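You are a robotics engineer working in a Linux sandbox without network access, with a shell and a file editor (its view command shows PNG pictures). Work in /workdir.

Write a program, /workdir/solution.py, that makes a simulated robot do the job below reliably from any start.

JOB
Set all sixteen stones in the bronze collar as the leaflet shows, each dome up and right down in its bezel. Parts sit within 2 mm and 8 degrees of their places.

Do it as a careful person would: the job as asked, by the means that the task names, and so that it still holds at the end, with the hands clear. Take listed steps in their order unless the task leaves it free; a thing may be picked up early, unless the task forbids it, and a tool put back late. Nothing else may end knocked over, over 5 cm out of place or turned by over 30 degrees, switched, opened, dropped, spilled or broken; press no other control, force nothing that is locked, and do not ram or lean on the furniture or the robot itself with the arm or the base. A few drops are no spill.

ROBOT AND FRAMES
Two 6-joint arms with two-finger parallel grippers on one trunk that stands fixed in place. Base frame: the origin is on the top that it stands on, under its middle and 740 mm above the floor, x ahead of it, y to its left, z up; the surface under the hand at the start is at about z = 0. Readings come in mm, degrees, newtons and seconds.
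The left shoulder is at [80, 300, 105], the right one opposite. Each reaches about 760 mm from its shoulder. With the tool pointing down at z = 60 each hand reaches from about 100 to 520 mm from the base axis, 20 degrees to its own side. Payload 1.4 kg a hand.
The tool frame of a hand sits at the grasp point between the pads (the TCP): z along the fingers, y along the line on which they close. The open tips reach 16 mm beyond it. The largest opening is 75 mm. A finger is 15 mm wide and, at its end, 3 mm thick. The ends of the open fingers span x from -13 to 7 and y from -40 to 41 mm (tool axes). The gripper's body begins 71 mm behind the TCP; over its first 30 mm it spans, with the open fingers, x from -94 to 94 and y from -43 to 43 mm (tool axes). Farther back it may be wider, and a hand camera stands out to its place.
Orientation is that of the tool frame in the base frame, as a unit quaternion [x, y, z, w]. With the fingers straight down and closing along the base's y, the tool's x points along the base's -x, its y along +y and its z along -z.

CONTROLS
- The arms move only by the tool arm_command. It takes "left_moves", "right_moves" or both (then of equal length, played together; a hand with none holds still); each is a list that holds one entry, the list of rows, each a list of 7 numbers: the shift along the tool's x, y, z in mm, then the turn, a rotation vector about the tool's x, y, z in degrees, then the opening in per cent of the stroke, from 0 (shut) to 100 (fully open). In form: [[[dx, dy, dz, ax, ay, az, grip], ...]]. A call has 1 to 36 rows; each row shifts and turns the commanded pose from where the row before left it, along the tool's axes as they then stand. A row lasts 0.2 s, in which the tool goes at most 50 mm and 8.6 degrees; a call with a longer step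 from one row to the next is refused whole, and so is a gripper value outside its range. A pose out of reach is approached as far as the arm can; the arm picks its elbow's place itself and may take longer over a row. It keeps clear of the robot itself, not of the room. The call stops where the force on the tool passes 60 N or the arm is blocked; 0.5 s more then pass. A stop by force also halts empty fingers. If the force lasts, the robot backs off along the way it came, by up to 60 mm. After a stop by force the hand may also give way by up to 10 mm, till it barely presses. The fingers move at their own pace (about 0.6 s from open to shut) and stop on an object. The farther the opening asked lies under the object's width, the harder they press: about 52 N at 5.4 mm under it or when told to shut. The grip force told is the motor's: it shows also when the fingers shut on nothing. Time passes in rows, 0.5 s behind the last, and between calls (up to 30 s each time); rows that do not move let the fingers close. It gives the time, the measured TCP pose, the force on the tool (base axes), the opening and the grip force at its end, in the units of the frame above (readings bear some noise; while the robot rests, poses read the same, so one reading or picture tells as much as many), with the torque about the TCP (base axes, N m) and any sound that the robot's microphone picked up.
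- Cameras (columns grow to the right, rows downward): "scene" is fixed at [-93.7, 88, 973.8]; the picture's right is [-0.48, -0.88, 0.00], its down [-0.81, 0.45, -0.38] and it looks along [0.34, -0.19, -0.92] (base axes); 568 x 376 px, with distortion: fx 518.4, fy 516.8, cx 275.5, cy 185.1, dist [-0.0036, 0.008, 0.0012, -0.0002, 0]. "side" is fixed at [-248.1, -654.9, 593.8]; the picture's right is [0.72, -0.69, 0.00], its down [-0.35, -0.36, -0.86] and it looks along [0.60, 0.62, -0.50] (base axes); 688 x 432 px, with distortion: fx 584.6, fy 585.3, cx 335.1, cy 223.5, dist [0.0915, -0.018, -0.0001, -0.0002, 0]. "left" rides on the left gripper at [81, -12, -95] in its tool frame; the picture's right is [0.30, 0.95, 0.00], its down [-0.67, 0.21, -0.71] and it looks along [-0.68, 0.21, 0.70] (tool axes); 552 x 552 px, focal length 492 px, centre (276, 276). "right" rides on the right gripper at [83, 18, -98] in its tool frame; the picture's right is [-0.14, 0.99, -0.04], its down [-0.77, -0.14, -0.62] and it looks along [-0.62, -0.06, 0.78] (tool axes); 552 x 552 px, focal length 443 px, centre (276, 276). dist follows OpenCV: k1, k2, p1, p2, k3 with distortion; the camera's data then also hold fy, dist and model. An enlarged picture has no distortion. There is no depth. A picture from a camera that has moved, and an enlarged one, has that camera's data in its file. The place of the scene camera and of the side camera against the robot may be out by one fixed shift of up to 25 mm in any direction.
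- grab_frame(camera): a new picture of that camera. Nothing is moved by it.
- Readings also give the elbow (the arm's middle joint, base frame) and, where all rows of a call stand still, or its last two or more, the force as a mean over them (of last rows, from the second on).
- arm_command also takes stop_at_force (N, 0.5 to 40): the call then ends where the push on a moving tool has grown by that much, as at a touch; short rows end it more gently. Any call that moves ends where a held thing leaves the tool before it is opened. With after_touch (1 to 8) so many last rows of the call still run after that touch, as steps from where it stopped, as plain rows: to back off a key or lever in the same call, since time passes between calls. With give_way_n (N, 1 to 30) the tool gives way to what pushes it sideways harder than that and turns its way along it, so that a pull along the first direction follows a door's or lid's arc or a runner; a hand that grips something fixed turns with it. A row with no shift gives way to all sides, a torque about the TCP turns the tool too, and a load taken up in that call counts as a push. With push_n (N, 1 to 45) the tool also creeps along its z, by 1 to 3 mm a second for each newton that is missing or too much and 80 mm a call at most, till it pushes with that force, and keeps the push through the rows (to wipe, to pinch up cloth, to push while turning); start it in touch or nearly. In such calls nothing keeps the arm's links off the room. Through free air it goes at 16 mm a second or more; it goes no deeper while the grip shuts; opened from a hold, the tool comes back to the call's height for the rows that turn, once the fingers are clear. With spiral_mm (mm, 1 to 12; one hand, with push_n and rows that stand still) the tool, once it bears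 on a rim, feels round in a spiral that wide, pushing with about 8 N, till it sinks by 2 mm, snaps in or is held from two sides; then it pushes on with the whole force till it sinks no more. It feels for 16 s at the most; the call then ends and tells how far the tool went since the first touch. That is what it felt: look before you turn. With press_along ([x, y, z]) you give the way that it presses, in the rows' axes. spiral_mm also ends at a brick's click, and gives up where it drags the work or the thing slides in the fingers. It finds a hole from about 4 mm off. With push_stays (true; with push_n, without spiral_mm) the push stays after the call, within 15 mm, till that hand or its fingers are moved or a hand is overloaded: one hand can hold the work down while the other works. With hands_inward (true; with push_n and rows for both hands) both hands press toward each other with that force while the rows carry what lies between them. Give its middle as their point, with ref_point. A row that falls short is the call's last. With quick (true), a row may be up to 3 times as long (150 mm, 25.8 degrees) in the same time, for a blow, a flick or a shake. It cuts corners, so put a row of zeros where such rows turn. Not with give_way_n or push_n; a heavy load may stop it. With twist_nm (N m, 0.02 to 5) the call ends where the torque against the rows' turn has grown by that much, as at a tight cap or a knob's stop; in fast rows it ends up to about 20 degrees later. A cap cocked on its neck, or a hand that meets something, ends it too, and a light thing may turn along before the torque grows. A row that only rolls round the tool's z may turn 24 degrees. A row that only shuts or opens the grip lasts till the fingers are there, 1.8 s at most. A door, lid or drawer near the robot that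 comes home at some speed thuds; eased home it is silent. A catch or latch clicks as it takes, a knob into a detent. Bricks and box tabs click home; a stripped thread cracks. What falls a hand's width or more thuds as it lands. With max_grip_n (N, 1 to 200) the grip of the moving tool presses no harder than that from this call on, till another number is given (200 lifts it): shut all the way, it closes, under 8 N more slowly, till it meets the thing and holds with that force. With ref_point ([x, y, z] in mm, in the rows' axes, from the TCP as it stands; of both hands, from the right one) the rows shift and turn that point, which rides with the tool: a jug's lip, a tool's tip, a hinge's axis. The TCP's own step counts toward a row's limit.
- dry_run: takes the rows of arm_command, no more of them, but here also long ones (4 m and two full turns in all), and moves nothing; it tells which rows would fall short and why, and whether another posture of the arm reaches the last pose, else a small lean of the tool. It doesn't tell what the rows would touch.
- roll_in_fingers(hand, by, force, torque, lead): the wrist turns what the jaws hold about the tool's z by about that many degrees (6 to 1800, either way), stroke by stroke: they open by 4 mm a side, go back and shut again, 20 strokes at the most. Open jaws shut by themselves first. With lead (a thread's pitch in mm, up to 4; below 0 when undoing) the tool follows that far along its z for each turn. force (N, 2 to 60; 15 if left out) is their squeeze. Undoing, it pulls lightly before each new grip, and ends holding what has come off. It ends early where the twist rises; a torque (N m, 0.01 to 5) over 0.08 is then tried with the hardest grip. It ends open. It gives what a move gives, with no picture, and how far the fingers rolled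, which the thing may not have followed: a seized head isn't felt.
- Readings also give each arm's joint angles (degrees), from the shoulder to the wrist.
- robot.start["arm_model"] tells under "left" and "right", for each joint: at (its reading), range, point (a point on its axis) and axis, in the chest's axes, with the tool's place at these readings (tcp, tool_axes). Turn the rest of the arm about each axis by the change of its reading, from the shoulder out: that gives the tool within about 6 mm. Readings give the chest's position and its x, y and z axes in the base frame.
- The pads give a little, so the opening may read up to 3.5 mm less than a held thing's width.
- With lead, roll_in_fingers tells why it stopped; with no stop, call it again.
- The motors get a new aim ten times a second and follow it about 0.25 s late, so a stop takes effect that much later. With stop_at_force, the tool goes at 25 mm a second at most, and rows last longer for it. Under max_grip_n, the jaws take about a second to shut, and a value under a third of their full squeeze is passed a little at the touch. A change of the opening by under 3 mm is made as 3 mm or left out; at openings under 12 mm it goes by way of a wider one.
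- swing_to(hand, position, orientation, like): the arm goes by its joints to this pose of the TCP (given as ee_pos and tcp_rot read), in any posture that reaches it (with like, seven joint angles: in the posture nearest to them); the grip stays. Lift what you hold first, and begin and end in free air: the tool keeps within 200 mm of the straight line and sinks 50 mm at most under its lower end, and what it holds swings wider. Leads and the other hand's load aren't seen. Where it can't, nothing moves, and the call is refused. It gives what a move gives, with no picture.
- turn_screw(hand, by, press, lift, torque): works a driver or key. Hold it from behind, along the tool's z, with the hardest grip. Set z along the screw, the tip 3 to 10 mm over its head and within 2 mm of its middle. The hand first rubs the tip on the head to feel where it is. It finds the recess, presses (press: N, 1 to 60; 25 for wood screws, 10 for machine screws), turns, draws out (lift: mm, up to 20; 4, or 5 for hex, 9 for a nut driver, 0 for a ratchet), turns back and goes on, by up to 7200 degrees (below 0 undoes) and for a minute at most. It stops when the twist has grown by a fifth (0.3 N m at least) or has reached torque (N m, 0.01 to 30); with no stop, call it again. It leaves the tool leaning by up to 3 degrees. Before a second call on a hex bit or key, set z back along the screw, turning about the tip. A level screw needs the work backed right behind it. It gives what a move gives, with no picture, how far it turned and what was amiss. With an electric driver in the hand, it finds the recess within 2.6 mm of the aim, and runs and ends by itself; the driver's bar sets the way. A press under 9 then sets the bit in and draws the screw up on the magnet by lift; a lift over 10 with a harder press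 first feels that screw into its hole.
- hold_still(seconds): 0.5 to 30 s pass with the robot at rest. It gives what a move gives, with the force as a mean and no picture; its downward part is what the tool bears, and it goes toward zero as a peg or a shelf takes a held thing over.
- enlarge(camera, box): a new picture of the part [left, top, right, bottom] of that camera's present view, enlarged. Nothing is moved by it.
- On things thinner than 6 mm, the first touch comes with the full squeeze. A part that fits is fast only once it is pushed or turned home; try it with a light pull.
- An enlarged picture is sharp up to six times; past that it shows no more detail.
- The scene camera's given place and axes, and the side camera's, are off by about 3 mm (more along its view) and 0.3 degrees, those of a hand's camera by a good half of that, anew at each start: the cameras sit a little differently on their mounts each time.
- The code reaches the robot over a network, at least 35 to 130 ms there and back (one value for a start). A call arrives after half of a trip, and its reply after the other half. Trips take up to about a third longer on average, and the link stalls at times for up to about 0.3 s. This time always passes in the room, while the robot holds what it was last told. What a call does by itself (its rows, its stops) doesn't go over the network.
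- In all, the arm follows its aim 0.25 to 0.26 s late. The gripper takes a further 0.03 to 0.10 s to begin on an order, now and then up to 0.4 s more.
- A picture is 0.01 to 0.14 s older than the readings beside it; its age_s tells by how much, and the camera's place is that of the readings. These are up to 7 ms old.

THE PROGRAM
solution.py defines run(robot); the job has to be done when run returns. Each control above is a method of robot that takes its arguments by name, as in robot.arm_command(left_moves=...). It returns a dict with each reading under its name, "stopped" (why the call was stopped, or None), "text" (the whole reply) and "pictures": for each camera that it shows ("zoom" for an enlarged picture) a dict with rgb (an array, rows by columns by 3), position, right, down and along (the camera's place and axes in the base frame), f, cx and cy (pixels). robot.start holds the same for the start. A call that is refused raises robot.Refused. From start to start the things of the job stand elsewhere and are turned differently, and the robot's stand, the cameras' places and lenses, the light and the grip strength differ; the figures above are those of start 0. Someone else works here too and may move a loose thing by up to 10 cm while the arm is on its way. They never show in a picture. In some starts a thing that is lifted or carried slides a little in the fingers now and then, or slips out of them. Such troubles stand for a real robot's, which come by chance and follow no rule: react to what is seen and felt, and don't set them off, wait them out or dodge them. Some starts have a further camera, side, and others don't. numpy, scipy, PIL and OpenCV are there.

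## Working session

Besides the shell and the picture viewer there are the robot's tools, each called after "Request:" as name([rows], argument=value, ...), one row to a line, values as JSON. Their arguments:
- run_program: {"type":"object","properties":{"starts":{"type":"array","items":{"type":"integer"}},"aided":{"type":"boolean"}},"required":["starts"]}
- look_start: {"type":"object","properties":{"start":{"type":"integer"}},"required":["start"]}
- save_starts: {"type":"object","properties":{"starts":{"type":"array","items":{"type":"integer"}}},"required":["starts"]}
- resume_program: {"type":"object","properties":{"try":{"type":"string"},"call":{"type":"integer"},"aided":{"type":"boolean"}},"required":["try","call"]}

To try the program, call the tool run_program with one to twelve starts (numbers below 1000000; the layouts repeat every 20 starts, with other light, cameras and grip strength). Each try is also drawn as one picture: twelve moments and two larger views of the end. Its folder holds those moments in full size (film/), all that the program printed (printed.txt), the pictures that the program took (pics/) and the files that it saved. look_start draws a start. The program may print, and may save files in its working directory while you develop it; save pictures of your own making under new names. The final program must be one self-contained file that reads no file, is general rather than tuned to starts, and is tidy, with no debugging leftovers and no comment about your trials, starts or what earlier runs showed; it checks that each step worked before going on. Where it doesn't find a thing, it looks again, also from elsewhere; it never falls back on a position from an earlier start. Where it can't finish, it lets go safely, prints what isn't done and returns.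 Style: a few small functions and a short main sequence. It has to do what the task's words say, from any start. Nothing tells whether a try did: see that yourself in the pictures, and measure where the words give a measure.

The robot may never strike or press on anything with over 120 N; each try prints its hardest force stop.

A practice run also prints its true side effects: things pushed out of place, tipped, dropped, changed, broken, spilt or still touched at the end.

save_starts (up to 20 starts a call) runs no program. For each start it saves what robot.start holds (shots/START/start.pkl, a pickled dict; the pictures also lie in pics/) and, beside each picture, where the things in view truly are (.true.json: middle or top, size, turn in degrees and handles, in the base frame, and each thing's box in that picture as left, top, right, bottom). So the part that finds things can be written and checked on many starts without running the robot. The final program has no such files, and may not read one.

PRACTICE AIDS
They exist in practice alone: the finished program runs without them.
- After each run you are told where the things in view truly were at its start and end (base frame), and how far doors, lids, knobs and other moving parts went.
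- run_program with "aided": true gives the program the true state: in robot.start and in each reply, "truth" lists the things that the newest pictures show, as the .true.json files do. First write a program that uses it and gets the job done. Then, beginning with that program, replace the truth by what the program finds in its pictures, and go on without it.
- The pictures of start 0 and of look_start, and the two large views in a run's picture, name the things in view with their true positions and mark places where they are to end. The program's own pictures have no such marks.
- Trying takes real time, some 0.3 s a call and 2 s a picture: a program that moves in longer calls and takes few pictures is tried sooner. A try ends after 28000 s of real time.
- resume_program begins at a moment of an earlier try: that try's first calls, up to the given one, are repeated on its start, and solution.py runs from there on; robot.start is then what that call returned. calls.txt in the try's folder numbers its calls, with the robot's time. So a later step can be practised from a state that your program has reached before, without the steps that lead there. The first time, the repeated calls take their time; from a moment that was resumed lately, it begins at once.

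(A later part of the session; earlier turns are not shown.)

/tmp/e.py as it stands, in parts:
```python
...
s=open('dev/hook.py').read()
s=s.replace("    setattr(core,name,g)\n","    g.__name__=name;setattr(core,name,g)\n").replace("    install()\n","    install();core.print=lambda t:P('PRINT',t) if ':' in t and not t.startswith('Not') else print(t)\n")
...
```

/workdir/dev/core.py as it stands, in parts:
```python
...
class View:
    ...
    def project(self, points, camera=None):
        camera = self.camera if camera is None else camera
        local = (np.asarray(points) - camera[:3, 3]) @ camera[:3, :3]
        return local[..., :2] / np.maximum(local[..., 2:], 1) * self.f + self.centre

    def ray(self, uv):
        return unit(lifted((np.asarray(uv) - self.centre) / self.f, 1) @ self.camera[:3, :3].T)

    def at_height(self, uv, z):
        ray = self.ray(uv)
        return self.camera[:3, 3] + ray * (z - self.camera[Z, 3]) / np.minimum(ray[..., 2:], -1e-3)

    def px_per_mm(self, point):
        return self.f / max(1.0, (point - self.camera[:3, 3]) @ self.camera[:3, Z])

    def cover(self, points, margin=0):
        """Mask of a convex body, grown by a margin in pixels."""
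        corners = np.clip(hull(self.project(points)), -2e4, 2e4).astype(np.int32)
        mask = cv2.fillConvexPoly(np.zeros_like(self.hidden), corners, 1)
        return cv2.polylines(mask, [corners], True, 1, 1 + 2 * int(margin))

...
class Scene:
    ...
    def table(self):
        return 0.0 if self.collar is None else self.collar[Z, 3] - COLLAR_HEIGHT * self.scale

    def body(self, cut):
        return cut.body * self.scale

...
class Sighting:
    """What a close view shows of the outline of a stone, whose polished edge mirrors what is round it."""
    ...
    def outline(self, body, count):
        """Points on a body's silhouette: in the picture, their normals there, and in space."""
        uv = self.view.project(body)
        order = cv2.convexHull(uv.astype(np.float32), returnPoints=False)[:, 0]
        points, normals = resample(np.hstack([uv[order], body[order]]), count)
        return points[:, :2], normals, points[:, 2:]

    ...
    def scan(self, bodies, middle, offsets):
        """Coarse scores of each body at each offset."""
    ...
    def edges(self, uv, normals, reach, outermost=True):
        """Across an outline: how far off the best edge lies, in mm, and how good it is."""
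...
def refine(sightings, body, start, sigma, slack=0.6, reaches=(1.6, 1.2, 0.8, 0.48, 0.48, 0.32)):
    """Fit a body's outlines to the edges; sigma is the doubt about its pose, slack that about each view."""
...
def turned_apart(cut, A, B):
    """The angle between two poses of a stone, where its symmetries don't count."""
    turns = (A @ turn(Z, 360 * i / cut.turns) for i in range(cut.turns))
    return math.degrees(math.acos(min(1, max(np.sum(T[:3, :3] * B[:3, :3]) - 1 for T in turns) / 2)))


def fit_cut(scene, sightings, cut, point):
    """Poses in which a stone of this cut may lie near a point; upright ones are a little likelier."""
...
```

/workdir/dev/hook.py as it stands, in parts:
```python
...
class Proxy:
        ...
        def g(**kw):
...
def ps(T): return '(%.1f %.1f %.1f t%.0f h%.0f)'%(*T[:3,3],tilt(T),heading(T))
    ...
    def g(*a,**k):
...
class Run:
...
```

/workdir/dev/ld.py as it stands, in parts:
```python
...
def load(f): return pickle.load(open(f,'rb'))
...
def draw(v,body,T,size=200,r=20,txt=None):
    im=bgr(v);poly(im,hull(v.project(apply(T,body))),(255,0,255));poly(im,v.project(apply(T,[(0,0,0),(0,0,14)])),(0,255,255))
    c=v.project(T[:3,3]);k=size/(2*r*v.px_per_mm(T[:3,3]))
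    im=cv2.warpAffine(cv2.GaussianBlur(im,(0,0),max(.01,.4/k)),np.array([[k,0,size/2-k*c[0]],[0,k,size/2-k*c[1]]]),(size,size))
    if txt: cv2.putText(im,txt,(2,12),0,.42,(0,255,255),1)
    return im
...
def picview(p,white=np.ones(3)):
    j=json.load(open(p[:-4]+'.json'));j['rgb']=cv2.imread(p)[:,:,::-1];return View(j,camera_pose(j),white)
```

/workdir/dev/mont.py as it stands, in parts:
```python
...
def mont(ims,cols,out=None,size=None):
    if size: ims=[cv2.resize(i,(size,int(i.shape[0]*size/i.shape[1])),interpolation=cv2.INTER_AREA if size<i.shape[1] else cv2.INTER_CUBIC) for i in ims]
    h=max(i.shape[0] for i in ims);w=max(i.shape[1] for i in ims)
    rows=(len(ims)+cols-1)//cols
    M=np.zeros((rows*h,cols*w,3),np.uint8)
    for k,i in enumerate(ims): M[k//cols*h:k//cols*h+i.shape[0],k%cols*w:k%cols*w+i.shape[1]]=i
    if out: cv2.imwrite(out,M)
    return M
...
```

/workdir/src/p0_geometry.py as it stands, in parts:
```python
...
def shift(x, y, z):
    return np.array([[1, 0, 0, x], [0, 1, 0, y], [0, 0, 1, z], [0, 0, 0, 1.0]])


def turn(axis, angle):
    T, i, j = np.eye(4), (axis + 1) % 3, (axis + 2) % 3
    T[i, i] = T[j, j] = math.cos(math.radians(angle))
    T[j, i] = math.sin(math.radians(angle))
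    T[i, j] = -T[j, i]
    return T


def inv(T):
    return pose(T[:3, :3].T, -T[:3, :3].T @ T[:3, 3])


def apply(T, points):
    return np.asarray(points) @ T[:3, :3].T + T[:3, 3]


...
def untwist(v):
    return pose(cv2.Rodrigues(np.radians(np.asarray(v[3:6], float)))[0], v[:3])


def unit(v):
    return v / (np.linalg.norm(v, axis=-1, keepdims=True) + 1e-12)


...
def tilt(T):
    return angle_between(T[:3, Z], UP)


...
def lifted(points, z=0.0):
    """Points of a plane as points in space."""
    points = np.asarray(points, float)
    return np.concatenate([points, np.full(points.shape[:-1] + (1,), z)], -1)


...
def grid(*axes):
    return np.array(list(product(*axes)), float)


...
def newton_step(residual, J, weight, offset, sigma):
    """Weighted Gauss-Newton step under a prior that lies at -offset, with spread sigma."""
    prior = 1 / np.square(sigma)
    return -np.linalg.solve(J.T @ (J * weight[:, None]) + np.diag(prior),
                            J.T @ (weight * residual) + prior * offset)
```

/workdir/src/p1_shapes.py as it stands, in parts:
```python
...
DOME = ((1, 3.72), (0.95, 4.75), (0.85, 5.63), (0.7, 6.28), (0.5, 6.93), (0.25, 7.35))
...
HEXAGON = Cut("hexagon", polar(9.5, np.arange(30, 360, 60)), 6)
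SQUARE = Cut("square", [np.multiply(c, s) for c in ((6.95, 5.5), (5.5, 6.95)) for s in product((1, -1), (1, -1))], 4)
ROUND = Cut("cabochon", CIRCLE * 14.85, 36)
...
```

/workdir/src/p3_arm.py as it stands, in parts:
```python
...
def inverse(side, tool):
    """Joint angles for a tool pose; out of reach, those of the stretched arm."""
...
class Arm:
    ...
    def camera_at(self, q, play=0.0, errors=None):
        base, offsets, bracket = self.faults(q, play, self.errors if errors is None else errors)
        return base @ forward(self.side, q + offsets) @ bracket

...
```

View /workdir/out/show.jpg

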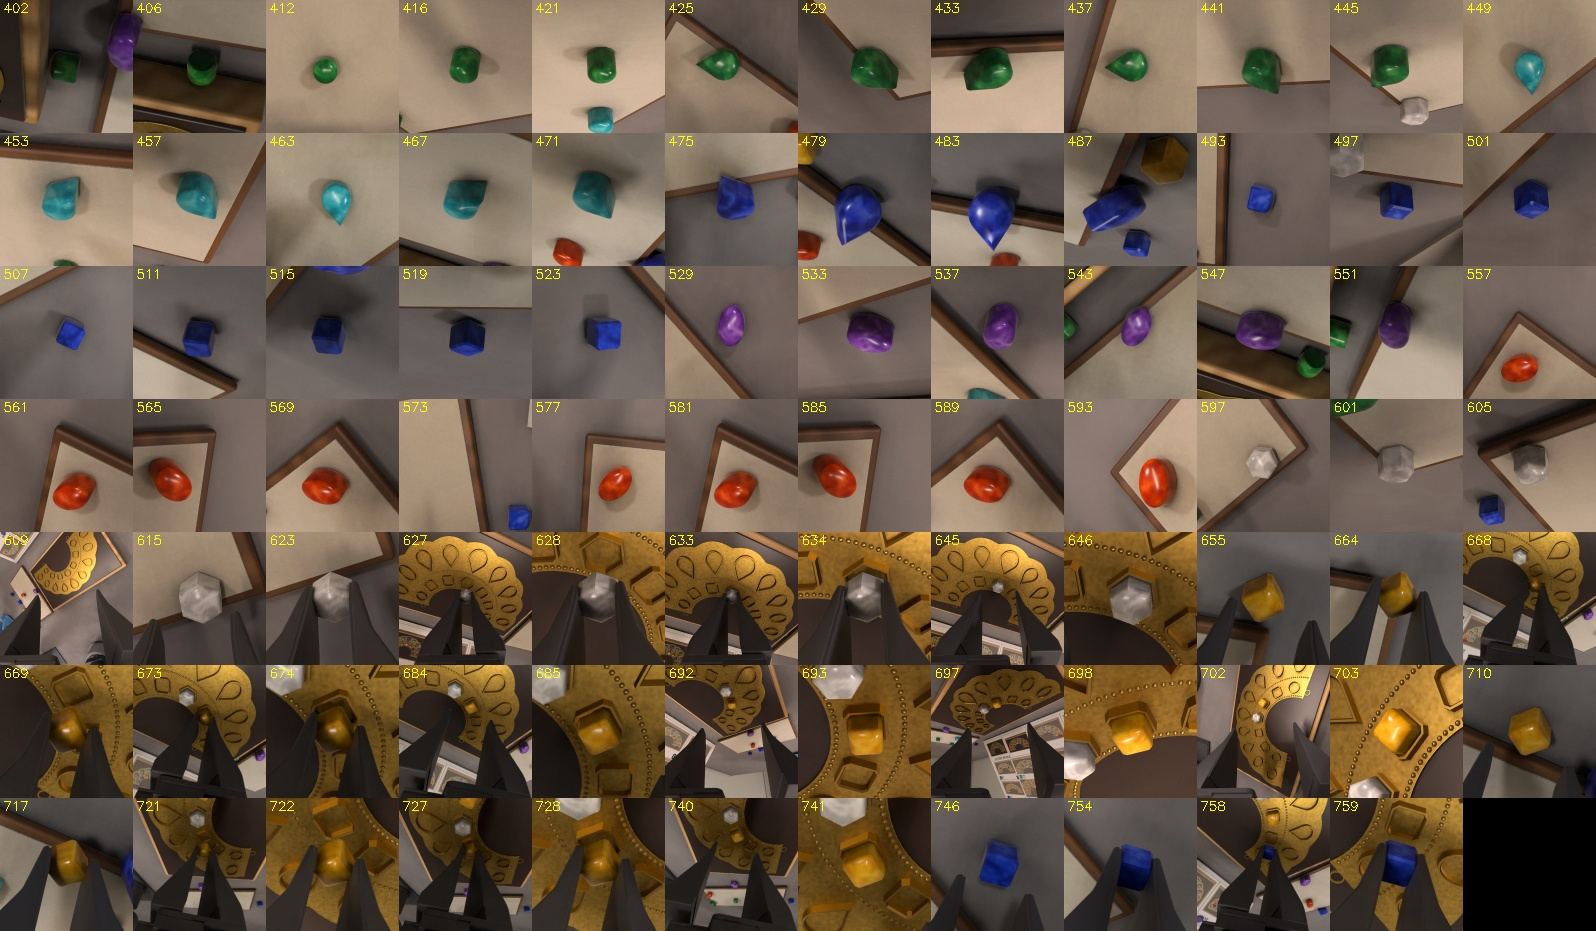

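```bash
cd /workdir && cat dev/t45.py; cat > dev/raw.py <<'E'
from hook import *
class Raw:
    """pictures of a run without harness, with the calibration of another run on the same start"""
    def __init__(s,run,like):
        s.sc=Run(like).sc
        F=sorted(glob.glob('/workdir/runs/%s/pics/*zoom.png'%run),key=lambda p:int(p.split('/')[-1][:-9]))
        C=[int(l.split()[0]) for l in open('/workdir/runs/%s/calls.txt'%run) if 'enlarge' in l][-len(F):]
        s.F=dict(zip(C,F))
    def view(s,n,hand):
        a=s.sc.arms[hand];v=picview(s.F[n],a.white);q=inverse(a.side,v.camera@inv(a.bracket));v.camera=a.camera_at(q);v.tool=v.camera@inv(a.eye);v.n=n;return v
E
cat > dev/t54.py <<'E'
from raw import *
r=Raw('027_start209','028_start209');sc=r.sc
V=[r.view(n,0) for n in (507,511,515,519,523)]
p=V[1].at_height(np.array(V[1].hidden.shape)/2,sc.table()+8);print(p)
S=[Sighting(v,'lapis',p) for v in V];ims=[]
for k in (3,4,5):
    F=sorted(fit_cut(sc,S[:k],SQUARE,p),key=lambda f:-f.score);seen=[]
    for f in F:
        if all(turned_apart(SQUARE,f.pose,g.pose)>20 for g in seen): seen.append(f)
    print(k,[(round(float(f.score),2),ps(f.pose)) for f in seen[:4]])
for f in seen[:2]:
    ims+=[draw(v,sc.body(SQUARE),f.pose,320,14) for v in V]
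ims+=[draw(v,sc.body(SQUARE)*.01,f.pose,320,14) for v in V]
mont([cv2.convertScaleAbs(i,alpha=1.7) for i in ims],5,'out/show.jpg')
E
python dev/t54.py
```

```text
from hook import *
for a in sys.argv[1:]:
    if 'start' in a: r=Run(a);continue
    for c in r.of('inspect'):
        if c[1]==int(a):
            k,p,ns,F,ok=c[3];S=[Sighting(r.view(n),k,r.V[n]['p']) for n in ns];t=time.time()
            cut,f,lead=identify(r.sc,S,k,r.V[ns[-1]]['p']);b=max(F.values(),key=lambda x:x[0])
            print(a,k,len(ns),'was %.2f'%b[0],ps(b[1]),'now',cut.name,'%.2f lead %.2f'%(f.score,lead),ps(f.pose),'flip %.0f'%angle_between(f.pose[:3,2],b[1][:3,2]),'%.1fs'%(time.time()-t))
[421.23 222.51   4.91]
3 [(0.65, '(421.0 217.9 7.4 t1 h127)'), (0.58, '(422.9 218.9 4.9 t178 h127)'), (0.55, '(423.1 219.2 5.9 t90 h-28)'), (0.55, '(422.1 218.3 5.8 t90 h127)')]
4 [(0.72, '(420.6 217.8 5.8 t180 h127)'), (0.69, '(420.6 217.9 7.6 t0 h127)'), (0.6, '(419.9 217.3 6.6 t91 h127)'), (0.6, '(421.2 218.3 6.8 t89 h127)')]
5 [(0.7, '(421.5 218.9 5.4 t178 h-143)'), (0.68, '(420.8 218.4 7.5 t0 h37)'), (0.61, '(422.1 219.2 6.4 t92 h-136)'), (0.6, '(420.1 217.8 6.4 t91 h-122)')]
```

View /workdir/out/show.jpg

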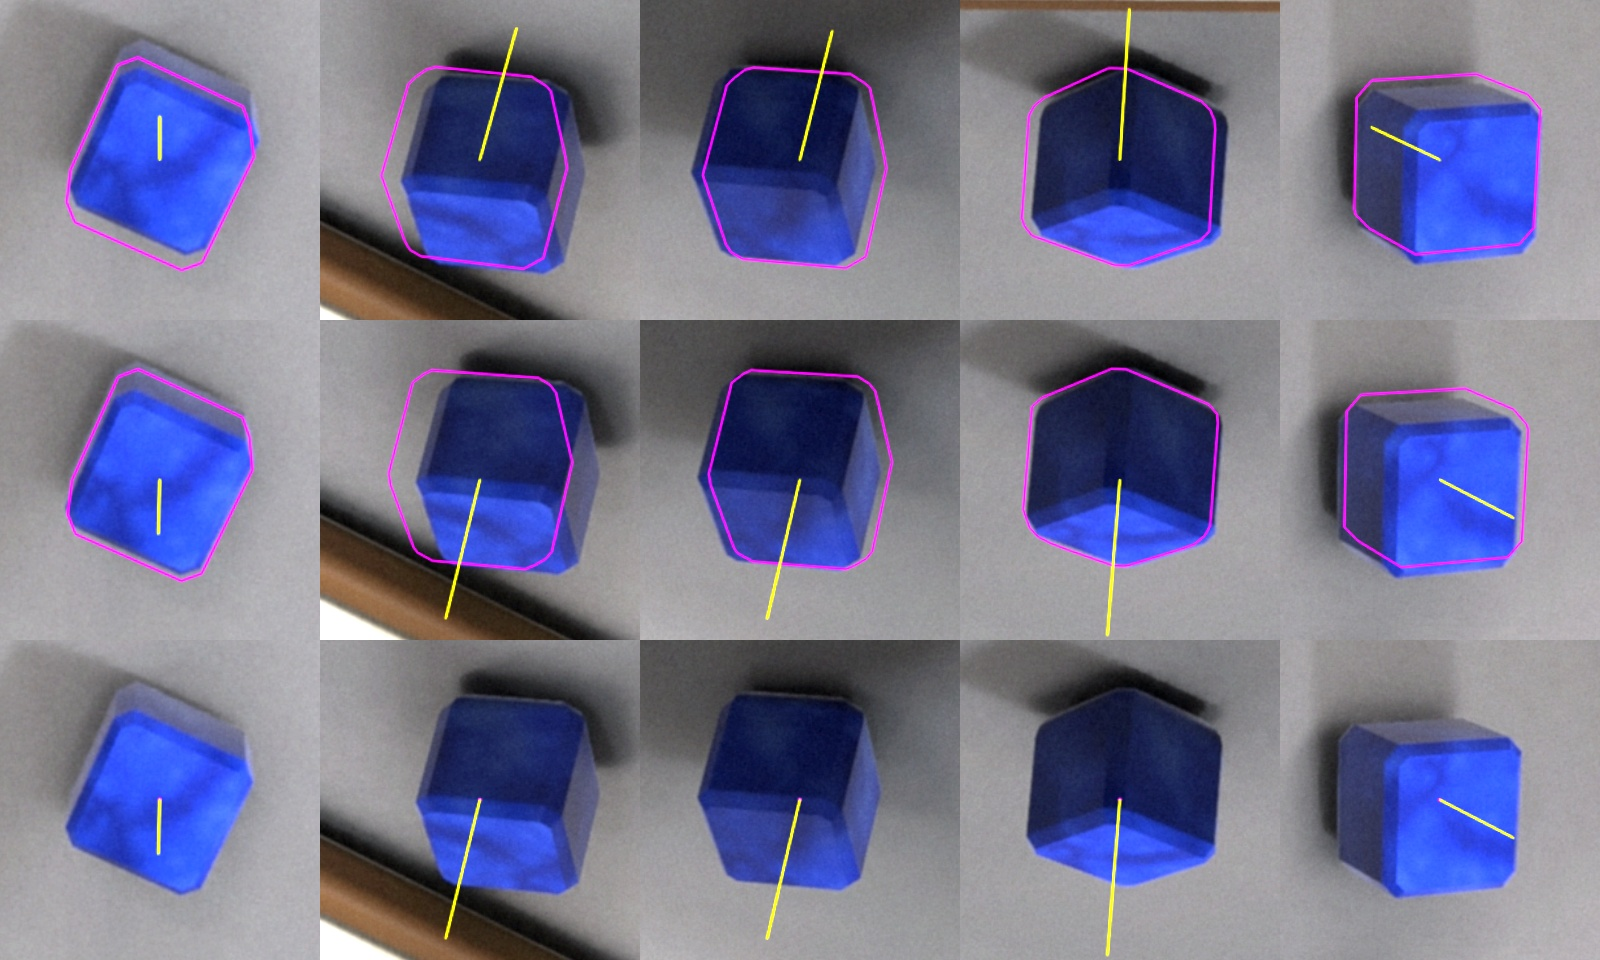

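```bash
cd /workdir && cat >> dev/t54.py <<'E'
ims=[]
fe=Sighting.foot_evidence
def spy(s,body,foot):
    x=fe(s,body,foot);uv,nr,_=s.outline(body,80);m,g,sh=s.edges(uv,nr,.32);print('  %.2f rim %.2f'%((g*np.exp(-.5*(m/.128)**2)).mean(),x),'faint %.4f'%s.faint,end=';')
    im=cv2.convertScaleAbs(bgr(s.view),alpha=1.7);c=uv.mean(0);k=320/(28*s.scale);M=np.array([[k,0,160-k*c[0]],[0,k,160-k*c[1]]]);im=cv2.warpAffine(im,M,(320,320))
    u2,n2,_=s.outline(foot,60);m2,g2,_=s.edges(u2,n2,.32,False)
    for u,gg in zip(np.r_[uv,u2] if x else uv,np.r_[g*np.exp(-.5*(m/.128)**2),g2*np.exp(-.5*(m2/.15)**2)]): cv2.circle(im,tuple(((u-.5)*k+M[:,2]).round().astype(int)),1,(0,int(255*gg),int(255*(1-gg))),-1)
    ims.append(im);return x
Sighting.foot_evidence=spy
for f in seen[:3]: g=refine(S,sc.body(SQUARE),f.pose,[3]*3+[20]*3);print('\n',g.score,ps(g.pose))
mont(ims,5,'out/show.jpg')
E
python dev/t54.py | tail -6
```

```text
  0.44 rim 0.04 faint 0.0119;  0.28 rim 0.01 faint 0.0131;  0.82 rim -0.09 faint 0.0145;  0.77 rim 0.02 faint 0.0118;  0.75 rim 0.25 faint 0.0127;
 0.6166560149166945 (421.2 218.7 5.5 t178 h-143)
  0.83 rim 0.00 faint 0.0119;  0.28 rim 0.00 faint 0.0131;  0.76 rim 0.00 faint 0.0145;  0.75 rim 0.00 faint 0.0118;  0.67 rim 0.00 faint 0.0127;
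 0.6463667958117927 (420.8 218.4 7.5 t0 h37)
  0.49 rim 0.00 faint 0.0119;  0.31 rim 0.00 faint 0.0131;  0.57 rim -0.04 faint 0.0145;  0.81 rim -0.03 faint 0.0118;  0.67 rim 0.00 faint 0.0127;
 0.5563040004319643 (421.7 219.0 6.5 t90 h51)
```

View /workdir/out/show.jpg

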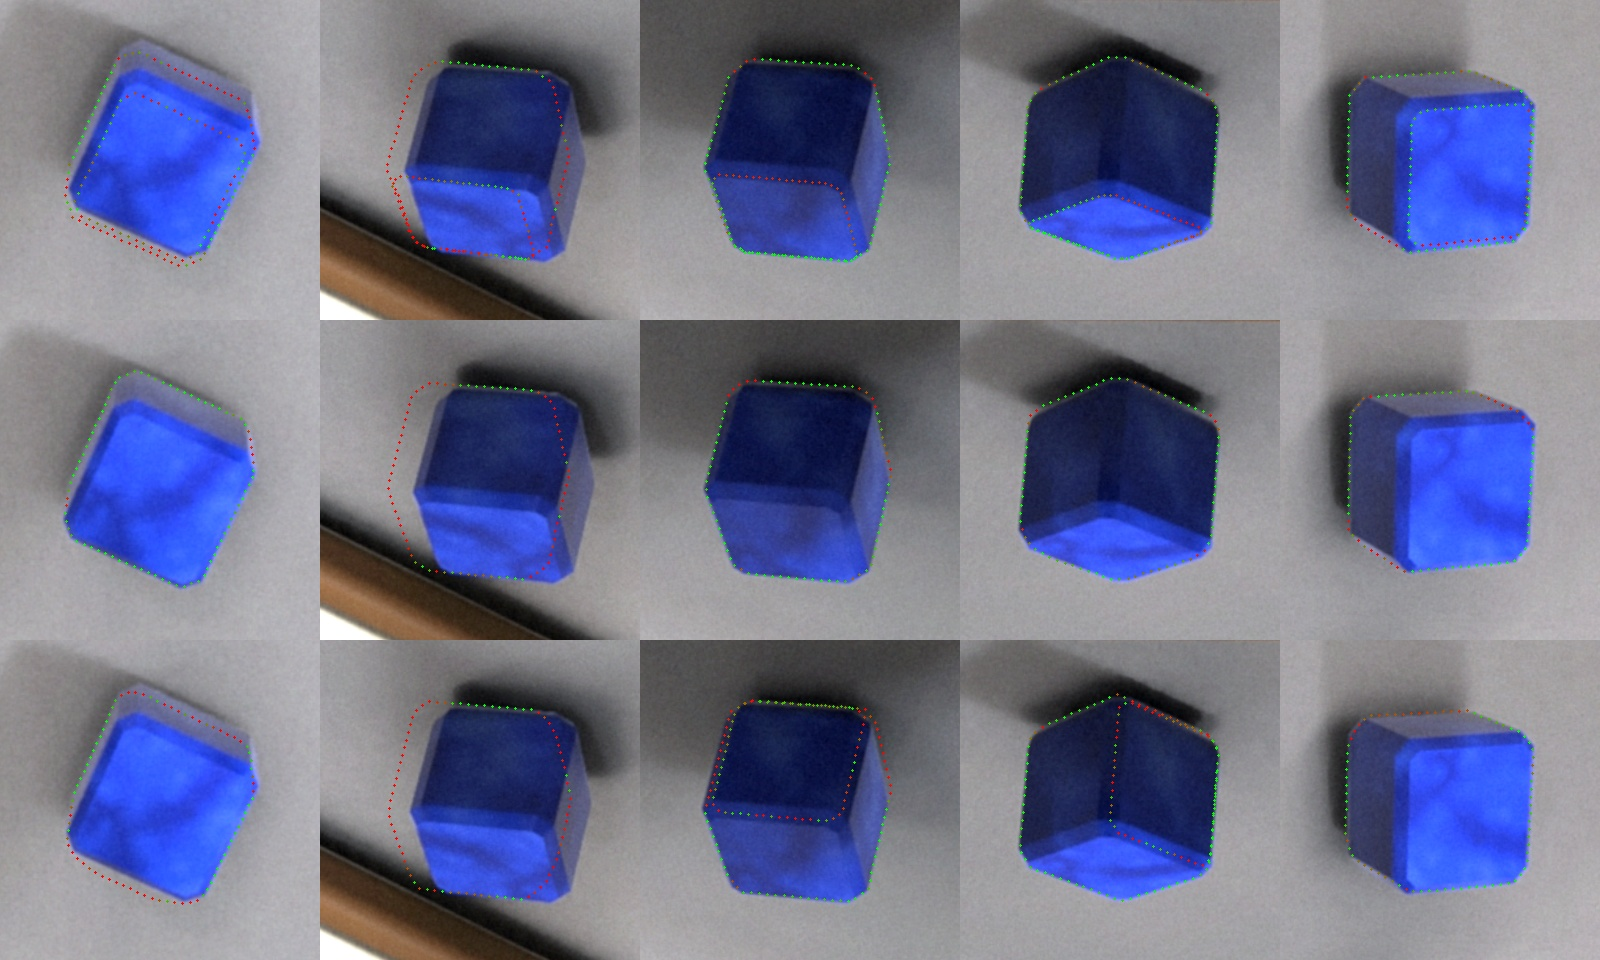

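```bash
cd /workdir && nproc && free -g | head -2 && cat > dev/t55.py <<'E'
import os;os.environ['OMP_NUM_THREADS']=os.environ['OPENBLAS_NUM_THREADS']='1'
from raw import *
from multiprocessing import Pool
cv2.setNumThreads(1)
def job(name):
    r=Run(name);out=[];last=None
    for c in r.of('inspect'):
        k,p,ns,F,ok=c[3]
        if not ok or len(ns)<3: continue
        cn=max(F,key=lambda x:F[x][0]);cut=CUT[cn];T=F[cn][1]
        if cut not in(SQUARE,HEXAGON,ROUND) and tilt(T)<20 and c[1]%3: continue
        if name=='026_start63' and c[1]>1250 or name=='024_start51' and c[1]>900: continue
        p=r.V[ns[-1]]['p'];S=[Sighting(r.view(n),k,r.V[n]['p']) for n in ns];seen=[]
        for f in sorted(fit_cut(r.sc,S,cut,p),key=lambda f:-f.score):
            if all(turned_apart(cut,f.pose,g.pose)>20 for g in seen): seen.append(f)
        out.append(dict(run=name,n=c[1],kind=k,cut=cn,ns=ns,p=p,H=[(f.score,f.pose) for f in seen[:6]]))
    return out
if __name__=='__main__':
    names=[f.split('/')[-2] for f in sorted(glob.glob('/workdir/runs/02[468]_*/log.pkl'))]
    with Pool(os.cpu_count()) as P_: D=sum(P_.map(job,names,1),[])
    pickle.dump(D,open('out/hyp.pkl','wb'))
    for cn in CUT:
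        for up in(1,0):
            L=sorted(d['H'][0][0]-d['H'][1][0] for d in D if d['cut']==cn and (tilt(d['H'][0][1])<20)==up)
            if L: print(cn,up,len(L),np.round(L[:8],2),'med %.2f'%np.median(L))
E
time python dev/t55.py
```

```text
2
               total        used        free      shared  buff/cache   available
Mem:               3           0           3           0           0           3
large drop 1 10 [0.06 0.08 0.1  0.1  0.11 0.11 0.12 0.13] med 0.11
large drop 0 2 [0.11 0.12] med 0.11
hexagon 1 28 [0.08 0.08 0.08 0.09 0.09 0.09 0.09 0.1 ] med 0.11
hexagon 0 2 [0.23 0.25] med 0.24
square 1 113 [0.05 0.07 0.07 0.08 0.08 0.08 0.08 0.08] med 0.12
square 0 28 [0.04 0.05 0.05 0.06 0.07 0.07 0.07 0.07] med 0.11
cabochon 1 54 [0.08 0.08 0.08 0.09 0.09 0.09 0.09 0.09] med 0.11
cabochon 0 23 [0.01 0.06 0.07 0.09 0.09 0.09 0.1  0.1 ] med 0.16
oval 1 31 [0.08 0.09 0.09 0.1  0.11 0.11 0.11 0.12] med 0.14
oval 0 27 [0.09 0.15 0.16 0.16 0.17 0.17 0.17 0.18] med 0.23
drop 1 42 [0.04 0.06 0.08 0.08 0.09 0.09 0.09 0.09] med 0.14
drop 0 23 [0.11 0.16 0.16 0.17 0.17 0.17 0.18 0.18] med 0.20
real	3m32.606s
user	6m47.769s
sys	0m2.443s
```

```bash
cd /workdir && cat > dev/cre.py <<'E'
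import os;os.environ['OMP_NUM_THREADS']=os.environ['OPENBLAS_NUM_THREADS']='1'
from raw import *
from multiprocessing import Pool
cv2.setNumThreads(1)
def creases(self, body):
    foot, rim, shoulder = body.reshape(len(DOME) + 2, -1, 3)[:3]
    sides, sights = unit(np.roll(rim, -1, 0) - rim), unit(self.view.camera[:3, 3] - rim)
    flat, bevel, wall = ((unit(normals) * sights).sum(1) > 0.2 for normals in
                         (rim - shoulder, np.cross(sides, rim - foot), np.cross(sides, shoulder - rim)))
    corner = (sides * np.roll(sides, 1, 0)).sum(1) < 0.87
    lines = ((foot, np.roll(foot, -1, 0), flat & bevel), (rim, np.roll(rim, -1, 0), bevel & wall),
             (rim, shoulder, corner & wall & np.roll(wall, 1)))
    P=[];T=[];K=[]
    for k,(a,b,on) in enumerate(lines):
        for p,q in zip(a[on],b[on]):
            n=max(1,round(math.dist(p,q)/.8));P+=list(p+(np.arange(n)[:,None]+.5)/n*(q-p));T+=[unit(q-p)]*n;K+=[k]*n
    P,T=np.reshape(P,(-1,3)),np.reshape(T,(-1,3));uv=self.view.project(P)
    return uv,unit(self.view.project(P+T)-uv)[:,::-1]*(1,-1),P,np.array(K)
def refine1(s, body, start, sigma, reaches=(1.2, 0.8, 0.48, 0.48, 0.32,0.32)):
    state=np.zeros(6);view=s.view
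    for reach in reaches:
        placed=start@untwist(state);B=apply(placed,body)
        uv,normals,points=s.outline(B,80);miss,good,shown=s.edges(uv,normals,reach);K=np.full(80,3)
        c=creases(s,B)
        if reach<.6 and len(c[0]):
            e=s.edges(c[0],c[1],reach,False)
            uv,normals,points,K,miss,good,shown=(np.concatenate(x) for x in zip((uv,normals,points,K,miss,good,shown),(*c,*e)))
        outward = unit(view.ray(uv + normals) - view.ray(uv)) @ start[:3, :3]
        J=np.hstack([outward, np.radians(np.cross((points - placed[:3, 3]) @ start[:3, :3], outward))])
        left = miss
        for softness in (reach / 2, reach / 4, reach / 4):
            step = newton_step(-miss, J, 10 * good / (1 + (left / softness) ** 2) ** 2, state, np.array(sigma,float))
            left = miss - J @ step
        state = state + step
    return dict(pose=start@untwist(state),K=K,left=left,good=good,shown=shown,uv=uv,state=state)
def coarse(s,body,T,half=3):
    off=lifted(grid(*[np.arange(-half,half+.1,.5)]*2))@s.view.camera[:3,:3].T
    sc=s.scan([apply(T,body)],T[:3,3],off)[0]
    return shift(*off[sc.argmax()])@T
def val(f,sig=.128): return f['good']*np.exp(-.5*(f['left']/sig)**2)
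def pic(s,f,size=200,txt=''):
    im=bgr(s.view);c=f['uv'][:80].mean(0);k=size/(1.25*np.ptp(f['uv'],axis=0).max());M=np.array([[k,0,size/2-k*c[0]],[0,k,size/2-k*c[1]]]);im=cv2.warpAffine(im,M,(size,size));im=cv2.convertScaleAbs(im,alpha=230/np.percentile(im,99))
    for u,g,sh in zip(f['uv'],val(f),f['shown']):
        if sh: cv2.circle(im,tuple(((u-.5)*k+M[:,2]).round().astype(int)),1,(0,int(255*g),int(255*(1-g))),-1)
    cv2.putText(im,txt,(2,12),0,.42,(0,255,255),1);return im
E
cat > dev/t56.py <<'E'
from cre import *
D=load('out/hyp.pkl')
def job(name):
    r=Run(name);out=[]
    for d in D:
        if d['run']!=name: continue
        S=[Sighting(r.view(n),d['kind'],r.V[n]['p']) for n in d['ns']];body=r.sc.body(CUT[d['cut']])
        d['F']=[[max((refine1(s,body,T0,[1,1,1,1,1,1]) for T0 in (T,coarse(s,body,T))),key=lambda f:(val(f)-.3).sum()) for s in S] for _,T in d['H']];out.append(d)
    return out
if __name__=='__main__':
    with Pool(2) as P_: E=sum(P_.map(job,sorted({d['run'] for d in D}),1),[])
    pickle.dump(E,open('out/hyp2.pkl','wb'))
E
cat > dev/t57.py <<'E'
from cre import *
D=load('out/hyp2.pkl')
for cn in CUT:
    print(cn,end=': ')
    for k in range(4):
        for sl in (slice(0,1),slice(1,3)):
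            v=np.concatenate([val(f)[(f['K']==k)&f['shown']] for d in D if d['cut']==cn for F in d['F'][sl] for f in F]);print('%.2f'%v.mean() if len(v) else '-',end=' ')
        print('|',end=' ')
    print()
def score(F,w,base): return np.mean([val(f)[:80].sum()/max(f['shown'][:80].sum(),32)+sum(w[k]*(val(f)-base[k])[(f['K']==k)&f['shown']].sum()/80 for k in range(3)) for f in F])
for w,base in(((0,0,0),(0,0,0)),((1,1,0),(.4,.4,.4)),((1,1,1),(.4,.4,.4)),((1,1,1),(.45,.45,.35)),((2,2,1),(.45,.45,.35))):
    print(w,base)
    for cn in CUT:
        for up in(1,0):
            L=sorted(score(d['F'][0],w,base)-max(score(F,w,base) for F in d['F'][1:]) for d in D if d['cut']==cn and (tilt(d['H'][0][1])<20)==up)
            if cn!='large drop': print('  ',cn[:4],up,np.round(L[:5],2),'%.2f'%np.median(L),end='\n'*(1-up))
E
time python dev/t56.py; python dev/t57.py
```

```text
large drop: - 0.22 | 0.54 0.31 | 0.87 0.71 | 0.75 0.52 | 
hexagon: 0.94 0.21 | 0.42 0.24 | 0.78 0.44 | 0.81 0.61 | 
square: 0.77 0.28 | 0.57 0.32 | 0.66 0.40 | 0.76 0.66 | 
cabochon: 0.71 0.29 | 0.53 0.27 | - - | 0.75 0.54 | 
oval: 0.73 0.25 | 0.48 0.26 | - - | 0.78 0.50 | 
drop: 0.83 0.26 | 0.52 0.26 | 0.87 0.58 | 0.76 0.50 | 
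(0, 0, 0) (0, 0, 0)
   hexa 1 [-0.06 -0.    0.01  0.02  0.03] 0.04   hexa 0 [0.21 0.23] 0.22
   squa 1 [0.01 0.01 0.01 0.01 0.01] 0.06   squa 0 [0.01 0.02 0.02 0.04 0.06] 0.08
   cabo 1 [-0.   -0.   -0.    0.03  0.03] 0.07   cabo 0 [0.01 0.02 0.03 0.05 0.07] 0.12
   oval 1 [0.03 0.04 0.04 0.05 0.05] 0.09   oval 0 [0.07 0.11 0.12 0.12 0.14] 0.18
   drop 1 [-0.    0.02  0.03  0.03  0.04] 0.09   drop 0 [0.09 0.1  0.1  0.15 0.16] 0.19
(1, 1, 0) (0.4, 0.4, 0.4)
   hexa 1 [0.08 0.1  0.11 0.11 0.11] 0.18   hexa 0 [0.34 0.37] 0.35
   squa 1 [0.04 0.07 0.07 0.07 0.07] 0.15   squa 0 [0.05 0.11 0.13 0.14 0.15] 0.21
   cabo 1 [0.06 0.07 0.07 0.08 0.08] 0.14   cabo 0 [0.03 0.09 0.09 0.11 0.15] 0.24
   oval 1 [0.06 0.11 0.14 0.14 0.14] 0.20   oval 0 [0.24 0.24 0.24 0.26 0.26] 0.32
   drop 1 [0.12 0.12 0.13 0.13 0.14] 0.22   drop 0 [0.15 0.18 0.24 0.26 0.28] 0.36
(1, 1, 1) (0.4, 0.4, 0.4)
   hexa 1 [0.08 0.09 0.11 0.11 0.11] 0.18   hexa 0 [0.34 0.38] 0.36
   squa 1 [0.06 0.06 0.09 0.09 0.1 ] 0.18   squa 0 [0.17 0.22 0.22 0.23 0.23] 0.28
   cabo 1 [0.06 0.07 0.07 0.08 0.08] 0.14   cabo 0 [0.03 0.09 0.09 0.11 0.15] 0.24
   oval 1 [0.06 0.11 0.14 0.14 0.14] 0.20   oval 0 [0.24 0.24 0.24 0.26 0.26] 0.32
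   drop 1 [0.12 0.12 0.13 0.13 0.14] 0.22   drop 0 [0.15 0.18 0.24 0.26 0.28] 0.36
(1, 1, 1) (0.45, 0.45, 0.35)
   hexa 1 [0.11 0.13 0.14 0.15 0.15] 0.22   hexa 0 [0.31 0.39] 0.35
   squa 1 [0.09 0.1  0.12 0.12 0.13] 0.21   squa 0 [0.18 0.22 0.22 0.23 0.24] 0.28
   cabo 1 [0.09 0.1  0.11 0.11 0.11] 0.18   cabo 0 [0.05 0.1  0.1  0.1  0.15] 0.25
   oval 1 [0.11 0.16 0.17 0.19 0.19] 0.25   oval 0 [0.23 0.24 0.25 0.26 0.27] 0.31
   drop 1 [0.16 0.17 0.17 0.18 0.18] 0.26   drop 0 [0.15 0.18 0.22 0.26 0.28] 0.35
(2, 2, 1) (0.45, 0.45, 0.35)
   hexa 1 [0.23 0.26 0.26 0.26 0.26] 0.41   hexa 0 [0.41 0.54] 0.48
   squa 1 [0.13 0.16 0.17 0.17 0.18] 0.31   squa 0 [0.12 0.28 0.3  0.31 0.32] 0.38
   cabo 1 [0.15 0.16 0.16 0.17 0.19] 0.29   cabo 0 [0.09 0.12 0.12 0.12 0.18] 0.35
   oval 1 [0.17 0.27 0.27 0.27 0.29] 0.42   oval 0 [0.28 0.33 0.35 0.37 0.38] 0.43
   drop 1 [0.26 0.28 0.29 0.29 0.3 ] 0.43   drop 0 [0.14 0.18 0.26 0.33 0.34] 0.49
real	1m31.196s
user	2m56.642s
sys	0m2.234s
```

```bash
cd /workdir && cat >> dev/cre.py <<'E'
def sc1(f,w=(2,1,1),base=(.47,.4,.4)): return val(f)[:80].sum()/max(f['shown'][:80].sum(),32)+sum(w[k]*(val(f)-base[k])[(f['K']==k)&f['shown']].sum()/80 for k in range(3))
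TUM=[np.eye(4),turn(Y,180),turn(Y,90),turn(Y,-90),turn(X,90),turn(X,-90)]
def seated_fits(v,kind,cut,seat,sc):
    body=sc.body(cut);s=Sighting(v,kind,seat[:3,3])
    whole,top=(v.cover(apply(seat,p),2*s.scale) for p in (body,np.maximum(body,(-99,-99,1))))
    v.hidden=v.hidden|(whole&~top)
    return s,[refine1(s,body,seat@t,[.6,.6,.6,2,2,2],(1.6,1.2,.8,.48,.48,.32)) for t in TUM[:6 if cut is SQUARE else 2]]
E
cat > dev/t58.py <<'E'
from cre import *
def job(name):
    r=Run(name);out=[]
    for c in r.of('seated'):
        k,cn,seat,s0,ok=c[3]
        if s0<.4: continue
        s,F=seated_fits(r.view(c[1]),k,CUT[cn],seat,r.sc);out.append(dict(run=name,n=c[1],kind=k,cut=cn,seat=seat,F=F,ok=ok,px=s.scale))
    return out
if __name__=='__main__':
    r=Raw('027_start209','028_start209');sc=r.sc
    V=[r.view(n,0) for n in (507,511,515,519,523)];p=np.array([421,222,5.]);S=[Sighting(v,'lapis',p) for v in V];body=sc.body(SQUARE)
    for k in (3,5):
        seen=[]
        for f in sorted(fit_cut(sc,S[:k],SQUARE,p),key=lambda f:-f.score):
            if all(turned_apart(SQUARE,f.pose,g.pose)>20 for g in seen): seen.append(f)
        for f in seen[:4]: print(k,'%.2f'%f.score,ps(f.pose),np.array([max(sc1(refine1(s,body,T0,[1]*6)) for T0 in(f.pose,coarse(s,body,f.pose))) for s in S[:k]]))
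    b=max((b for b in sc.bezels if b.kind=='lapis' and b.cut is SQUARE),key=lambda b:(sc.collar@b.seat)[1,3]);ims=[];N=[]
    for n in [775]+[n for n in r.F if 1500<n<1951]:
        for hand in(0,1):
            v=r.view(n,hand);seat=sc.collar@b.seat
            if v.f<700 or np.linalg.norm(v.project(seat[:3,3])-np.array(v.hidden.shape)/2)>5*v.px_per_mm(seat[:3,3]): continue
            s=Sighting(v,'lapis',seat[:3,3]);T=refine1(s,body,coarse(s,body,seat@turn(Y,180),6),[1,1,1,.1,.1,.1])['pose']@turn(Y,180)
            s,F=seated_fits(v,'lapis',SQUARE,T,sc);x=np.array([sc1(f) for f in F]);N.append((n,x[0],x[1]));ims.append(pic(s,F[1],133,'%d %.2f'%(n,x[1]-x[0])));break
    print(np.sort([b-a for n,a,b in N]));mont(ims,12,'out/show.jpg')
    names=[f.split('/')[-2] for f in sorted(glob.glob('/workdir/runs/02[468]_*/log.pkl'))]
    with Pool(2) as P_: D=sum(P_.map(job,names,1),[])
    pickle.dump(D,open('out/seat.pkl','wb'))
    for key in sorted({(d['kind'],d['cut']) for d in D}):
        L=sorted(sc1(d['F'][0])-max(map(sc1,d['F'][1:])) for d in D if (d['kind'],d['cut'])==key);print(key,len(L),np.round(L[:6],2),np.percentile(L,[10,50]))
E
time python dev/t58.py
```

```text
3 0.66 (421.1 218.0 7.4 t1 h127) [0.83 0.74 0.9 ]
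3 0.58 (422.9 218.9 4.8 t178 h127) [0.61 1.03 0.9 ]
3 0.57 (423.4 219.5 5.9 t90 h-13) [0.33 0.71 0.41]
3 0.55 (422.4 218.5 5.8 t90 h128) [0.55 0.43 0.67]
5 0.72 (420.8 218.3 5.6 t179 h37) [1.01 1.18 1.2  1.12 0.91]
5 0.68 (420.7 218.4 7.5 t0 h-143) [0.82 0.84 0.95 0.87 0.65]
5 0.59 (420.0 217.8 6.4 t91 h56) [0.59 0.5  0.62 0.82 0.54]
5 0.57 (421.6 219.0 6.6 t89 h53) [0.46 0.68 0.38 0.75 0.63]
[-0.42 -0.04  0.06  0.09  0.09  0.18  0.18  0.23  0.24  0.24  0.26  0.26  0.26  0.29  0.34  0.34  0.35  0.38  0.39  0.39  0.4   0.41  0.41  0.42  0.43  0.44  0.45  0.47  0.48  0.49  0.5   0.5   0.5
  0.53  0.54  0.54  0.54  0.55  0.55  0.56  0.56  0.57  0.59  0.6   0.61  0.65  0.65  0.68  0.68  0.72  0.72  0.72  0.73  0.74  0.75  0.75]
('amber', 'square') 164 [-0.02  0.03  0.03  0.04  0.06  0.07] [0.11 0.22]
('amethyst', 'oval') 179 [0.2  0.22 0.23 0.26 0.31 0.31] [0.37 0.51]
('carnelian', 'oval') 180 [0.15 0.19 0.21 0.24 0.24 0.26] [0.37 0.64]
('howlite', 'hexagon') 79 [0.03 0.2  0.22 0.24 0.27 0.28] [0.31 0.48]
('lapis', 'large drop') 79 [0.2  0.21 0.24 0.3  0.31 0.34] [0.38 0.55]
('lapis', 'square') 163 [0.05 0.06 0.1  0.1  0.11 0.11] [0.14 0.24]
('malachite', 'cabochon') 165 [-0.02  0.    0.04  0.06  0.08  0.09] [0.16 0.5 ]
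('malachite', 'drop') 158 [0.16 0.21 0.21 0.23 0.23 0.23] [0.35 0.59]
('turquoise', 'drop') 168 [-0.25 -0.22 -0.09 -0.05 -0.04 -0.  ] [0.23 0.53]
real	0m56.081s
user	1m32.212s
sys	0m1.495s
```

View /workdir/out/show.jpg

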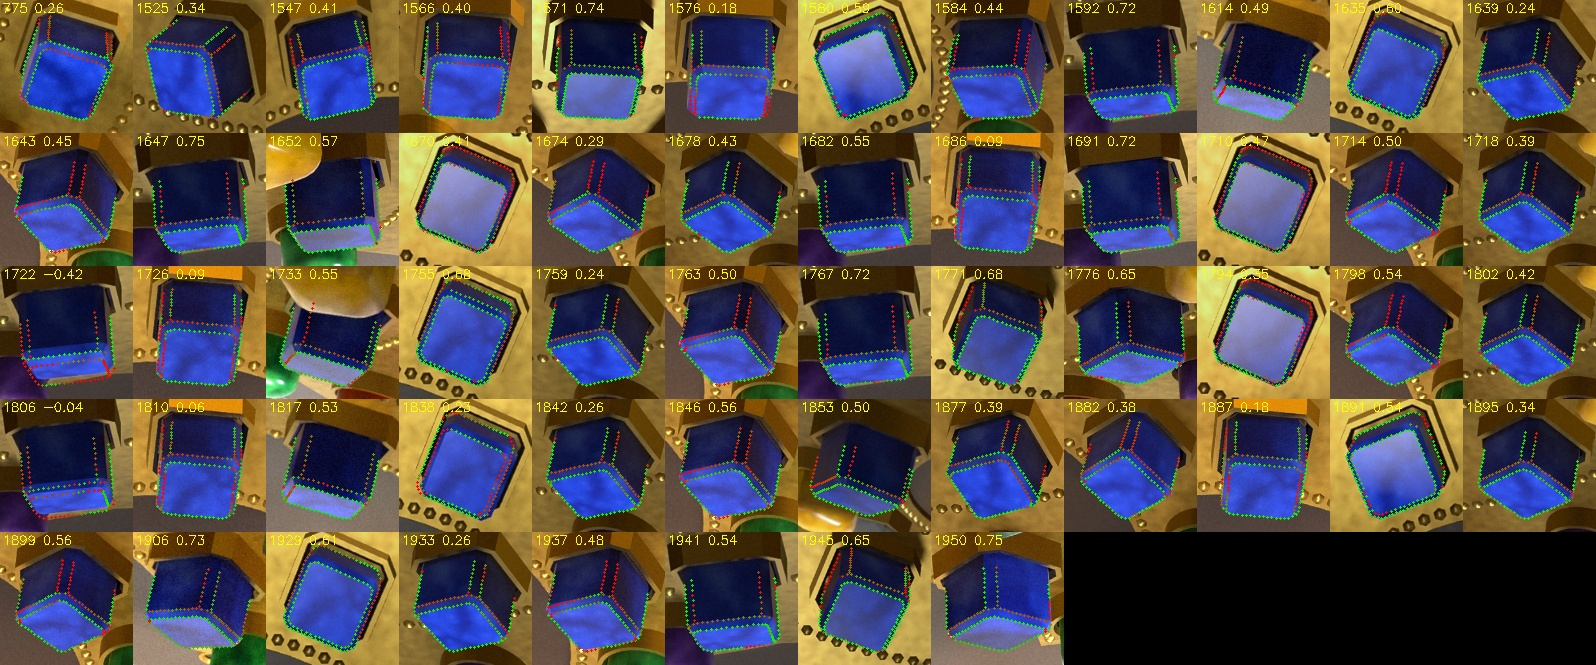

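```bash
cd /workdir && cat > dev/t59.py <<'E'
from cre import *
D=load('out/seat.pkl');L=lambda d:sc1(d['F'][0])-max(map(sc1,d['F'][1:]));A=[];B=[]
for d in sorted(D,key=L)[:10]:
    r=Run(d['run']);s=Sighting(r.view(d['n']),d['kind'],d['seat'][:3,3]);print(d['run'],d['n'],d['kind'],d['ok'],np.array([sc1(f) for f in d['F']]),d['F'][0]['state'],d['px'])
    A.append(pic(s,d['F'][0],160,'%.2f'%L(d)));B.append(pic(s,max(d['F'][1:],key=sc1),160))
mont(A+B,10,'out/show.jpg')
E
python dev/t59.py
```

```text
028_start206 1347 turquoise True [0.74 0.99] [ 0.19 -0.19  0.26 -0.28  0.05 -0.13] 8.767240302964872
028_start210 1364 turquoise True [0.88 1.1 ] [-0.1  -0.19  0.26 -0.06  0.19 -0.29] 9.02137909056641
026_start75 1848 turquoise True [0.84 0.94] [ 0.36 -0.09  0.22 -0.23  0.12 -0.35] 7.509912062518951
024_start50 1304 turquoise True [0.77 0.82] [ 0.11 -0.19  0.26 -0.14  0.06 -0.23] 8.60893803273916
024_start46 1165 turquoise True [0.8  0.84] [-0.43 -0.1   0.15 -0.26  0.07 -0.12] 8.565446872121093
028_start205 1237 amber False [ 0.35 -0.12  0.21  0.38  0.24  0.01] [-0.28  0.52  0.21 -0.13  0.02  0.03] 8.879302698389003
026_start78 794 malachite True [0.62 0.64] [-0.09  0.02  0.08  0.24 -0.04  0.03] 10.629126150233478
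024_start50 969 turquoise True [0.75 0.76] [ 0.13 -0.25  0.35 -0.12 -0.16 -0.1 ] 10.668241671700011
028_start211 899 malachite True [0.66 0.66] [-0.04  0.06  0.01 -0.07 -0.17  0.03] 10.700290297121322
028_start206 1057 turquoise True [0.74 0.74] [-0.06  0.09  0.05  0.2  -0.76 -0.49] 10.645815944869693
```

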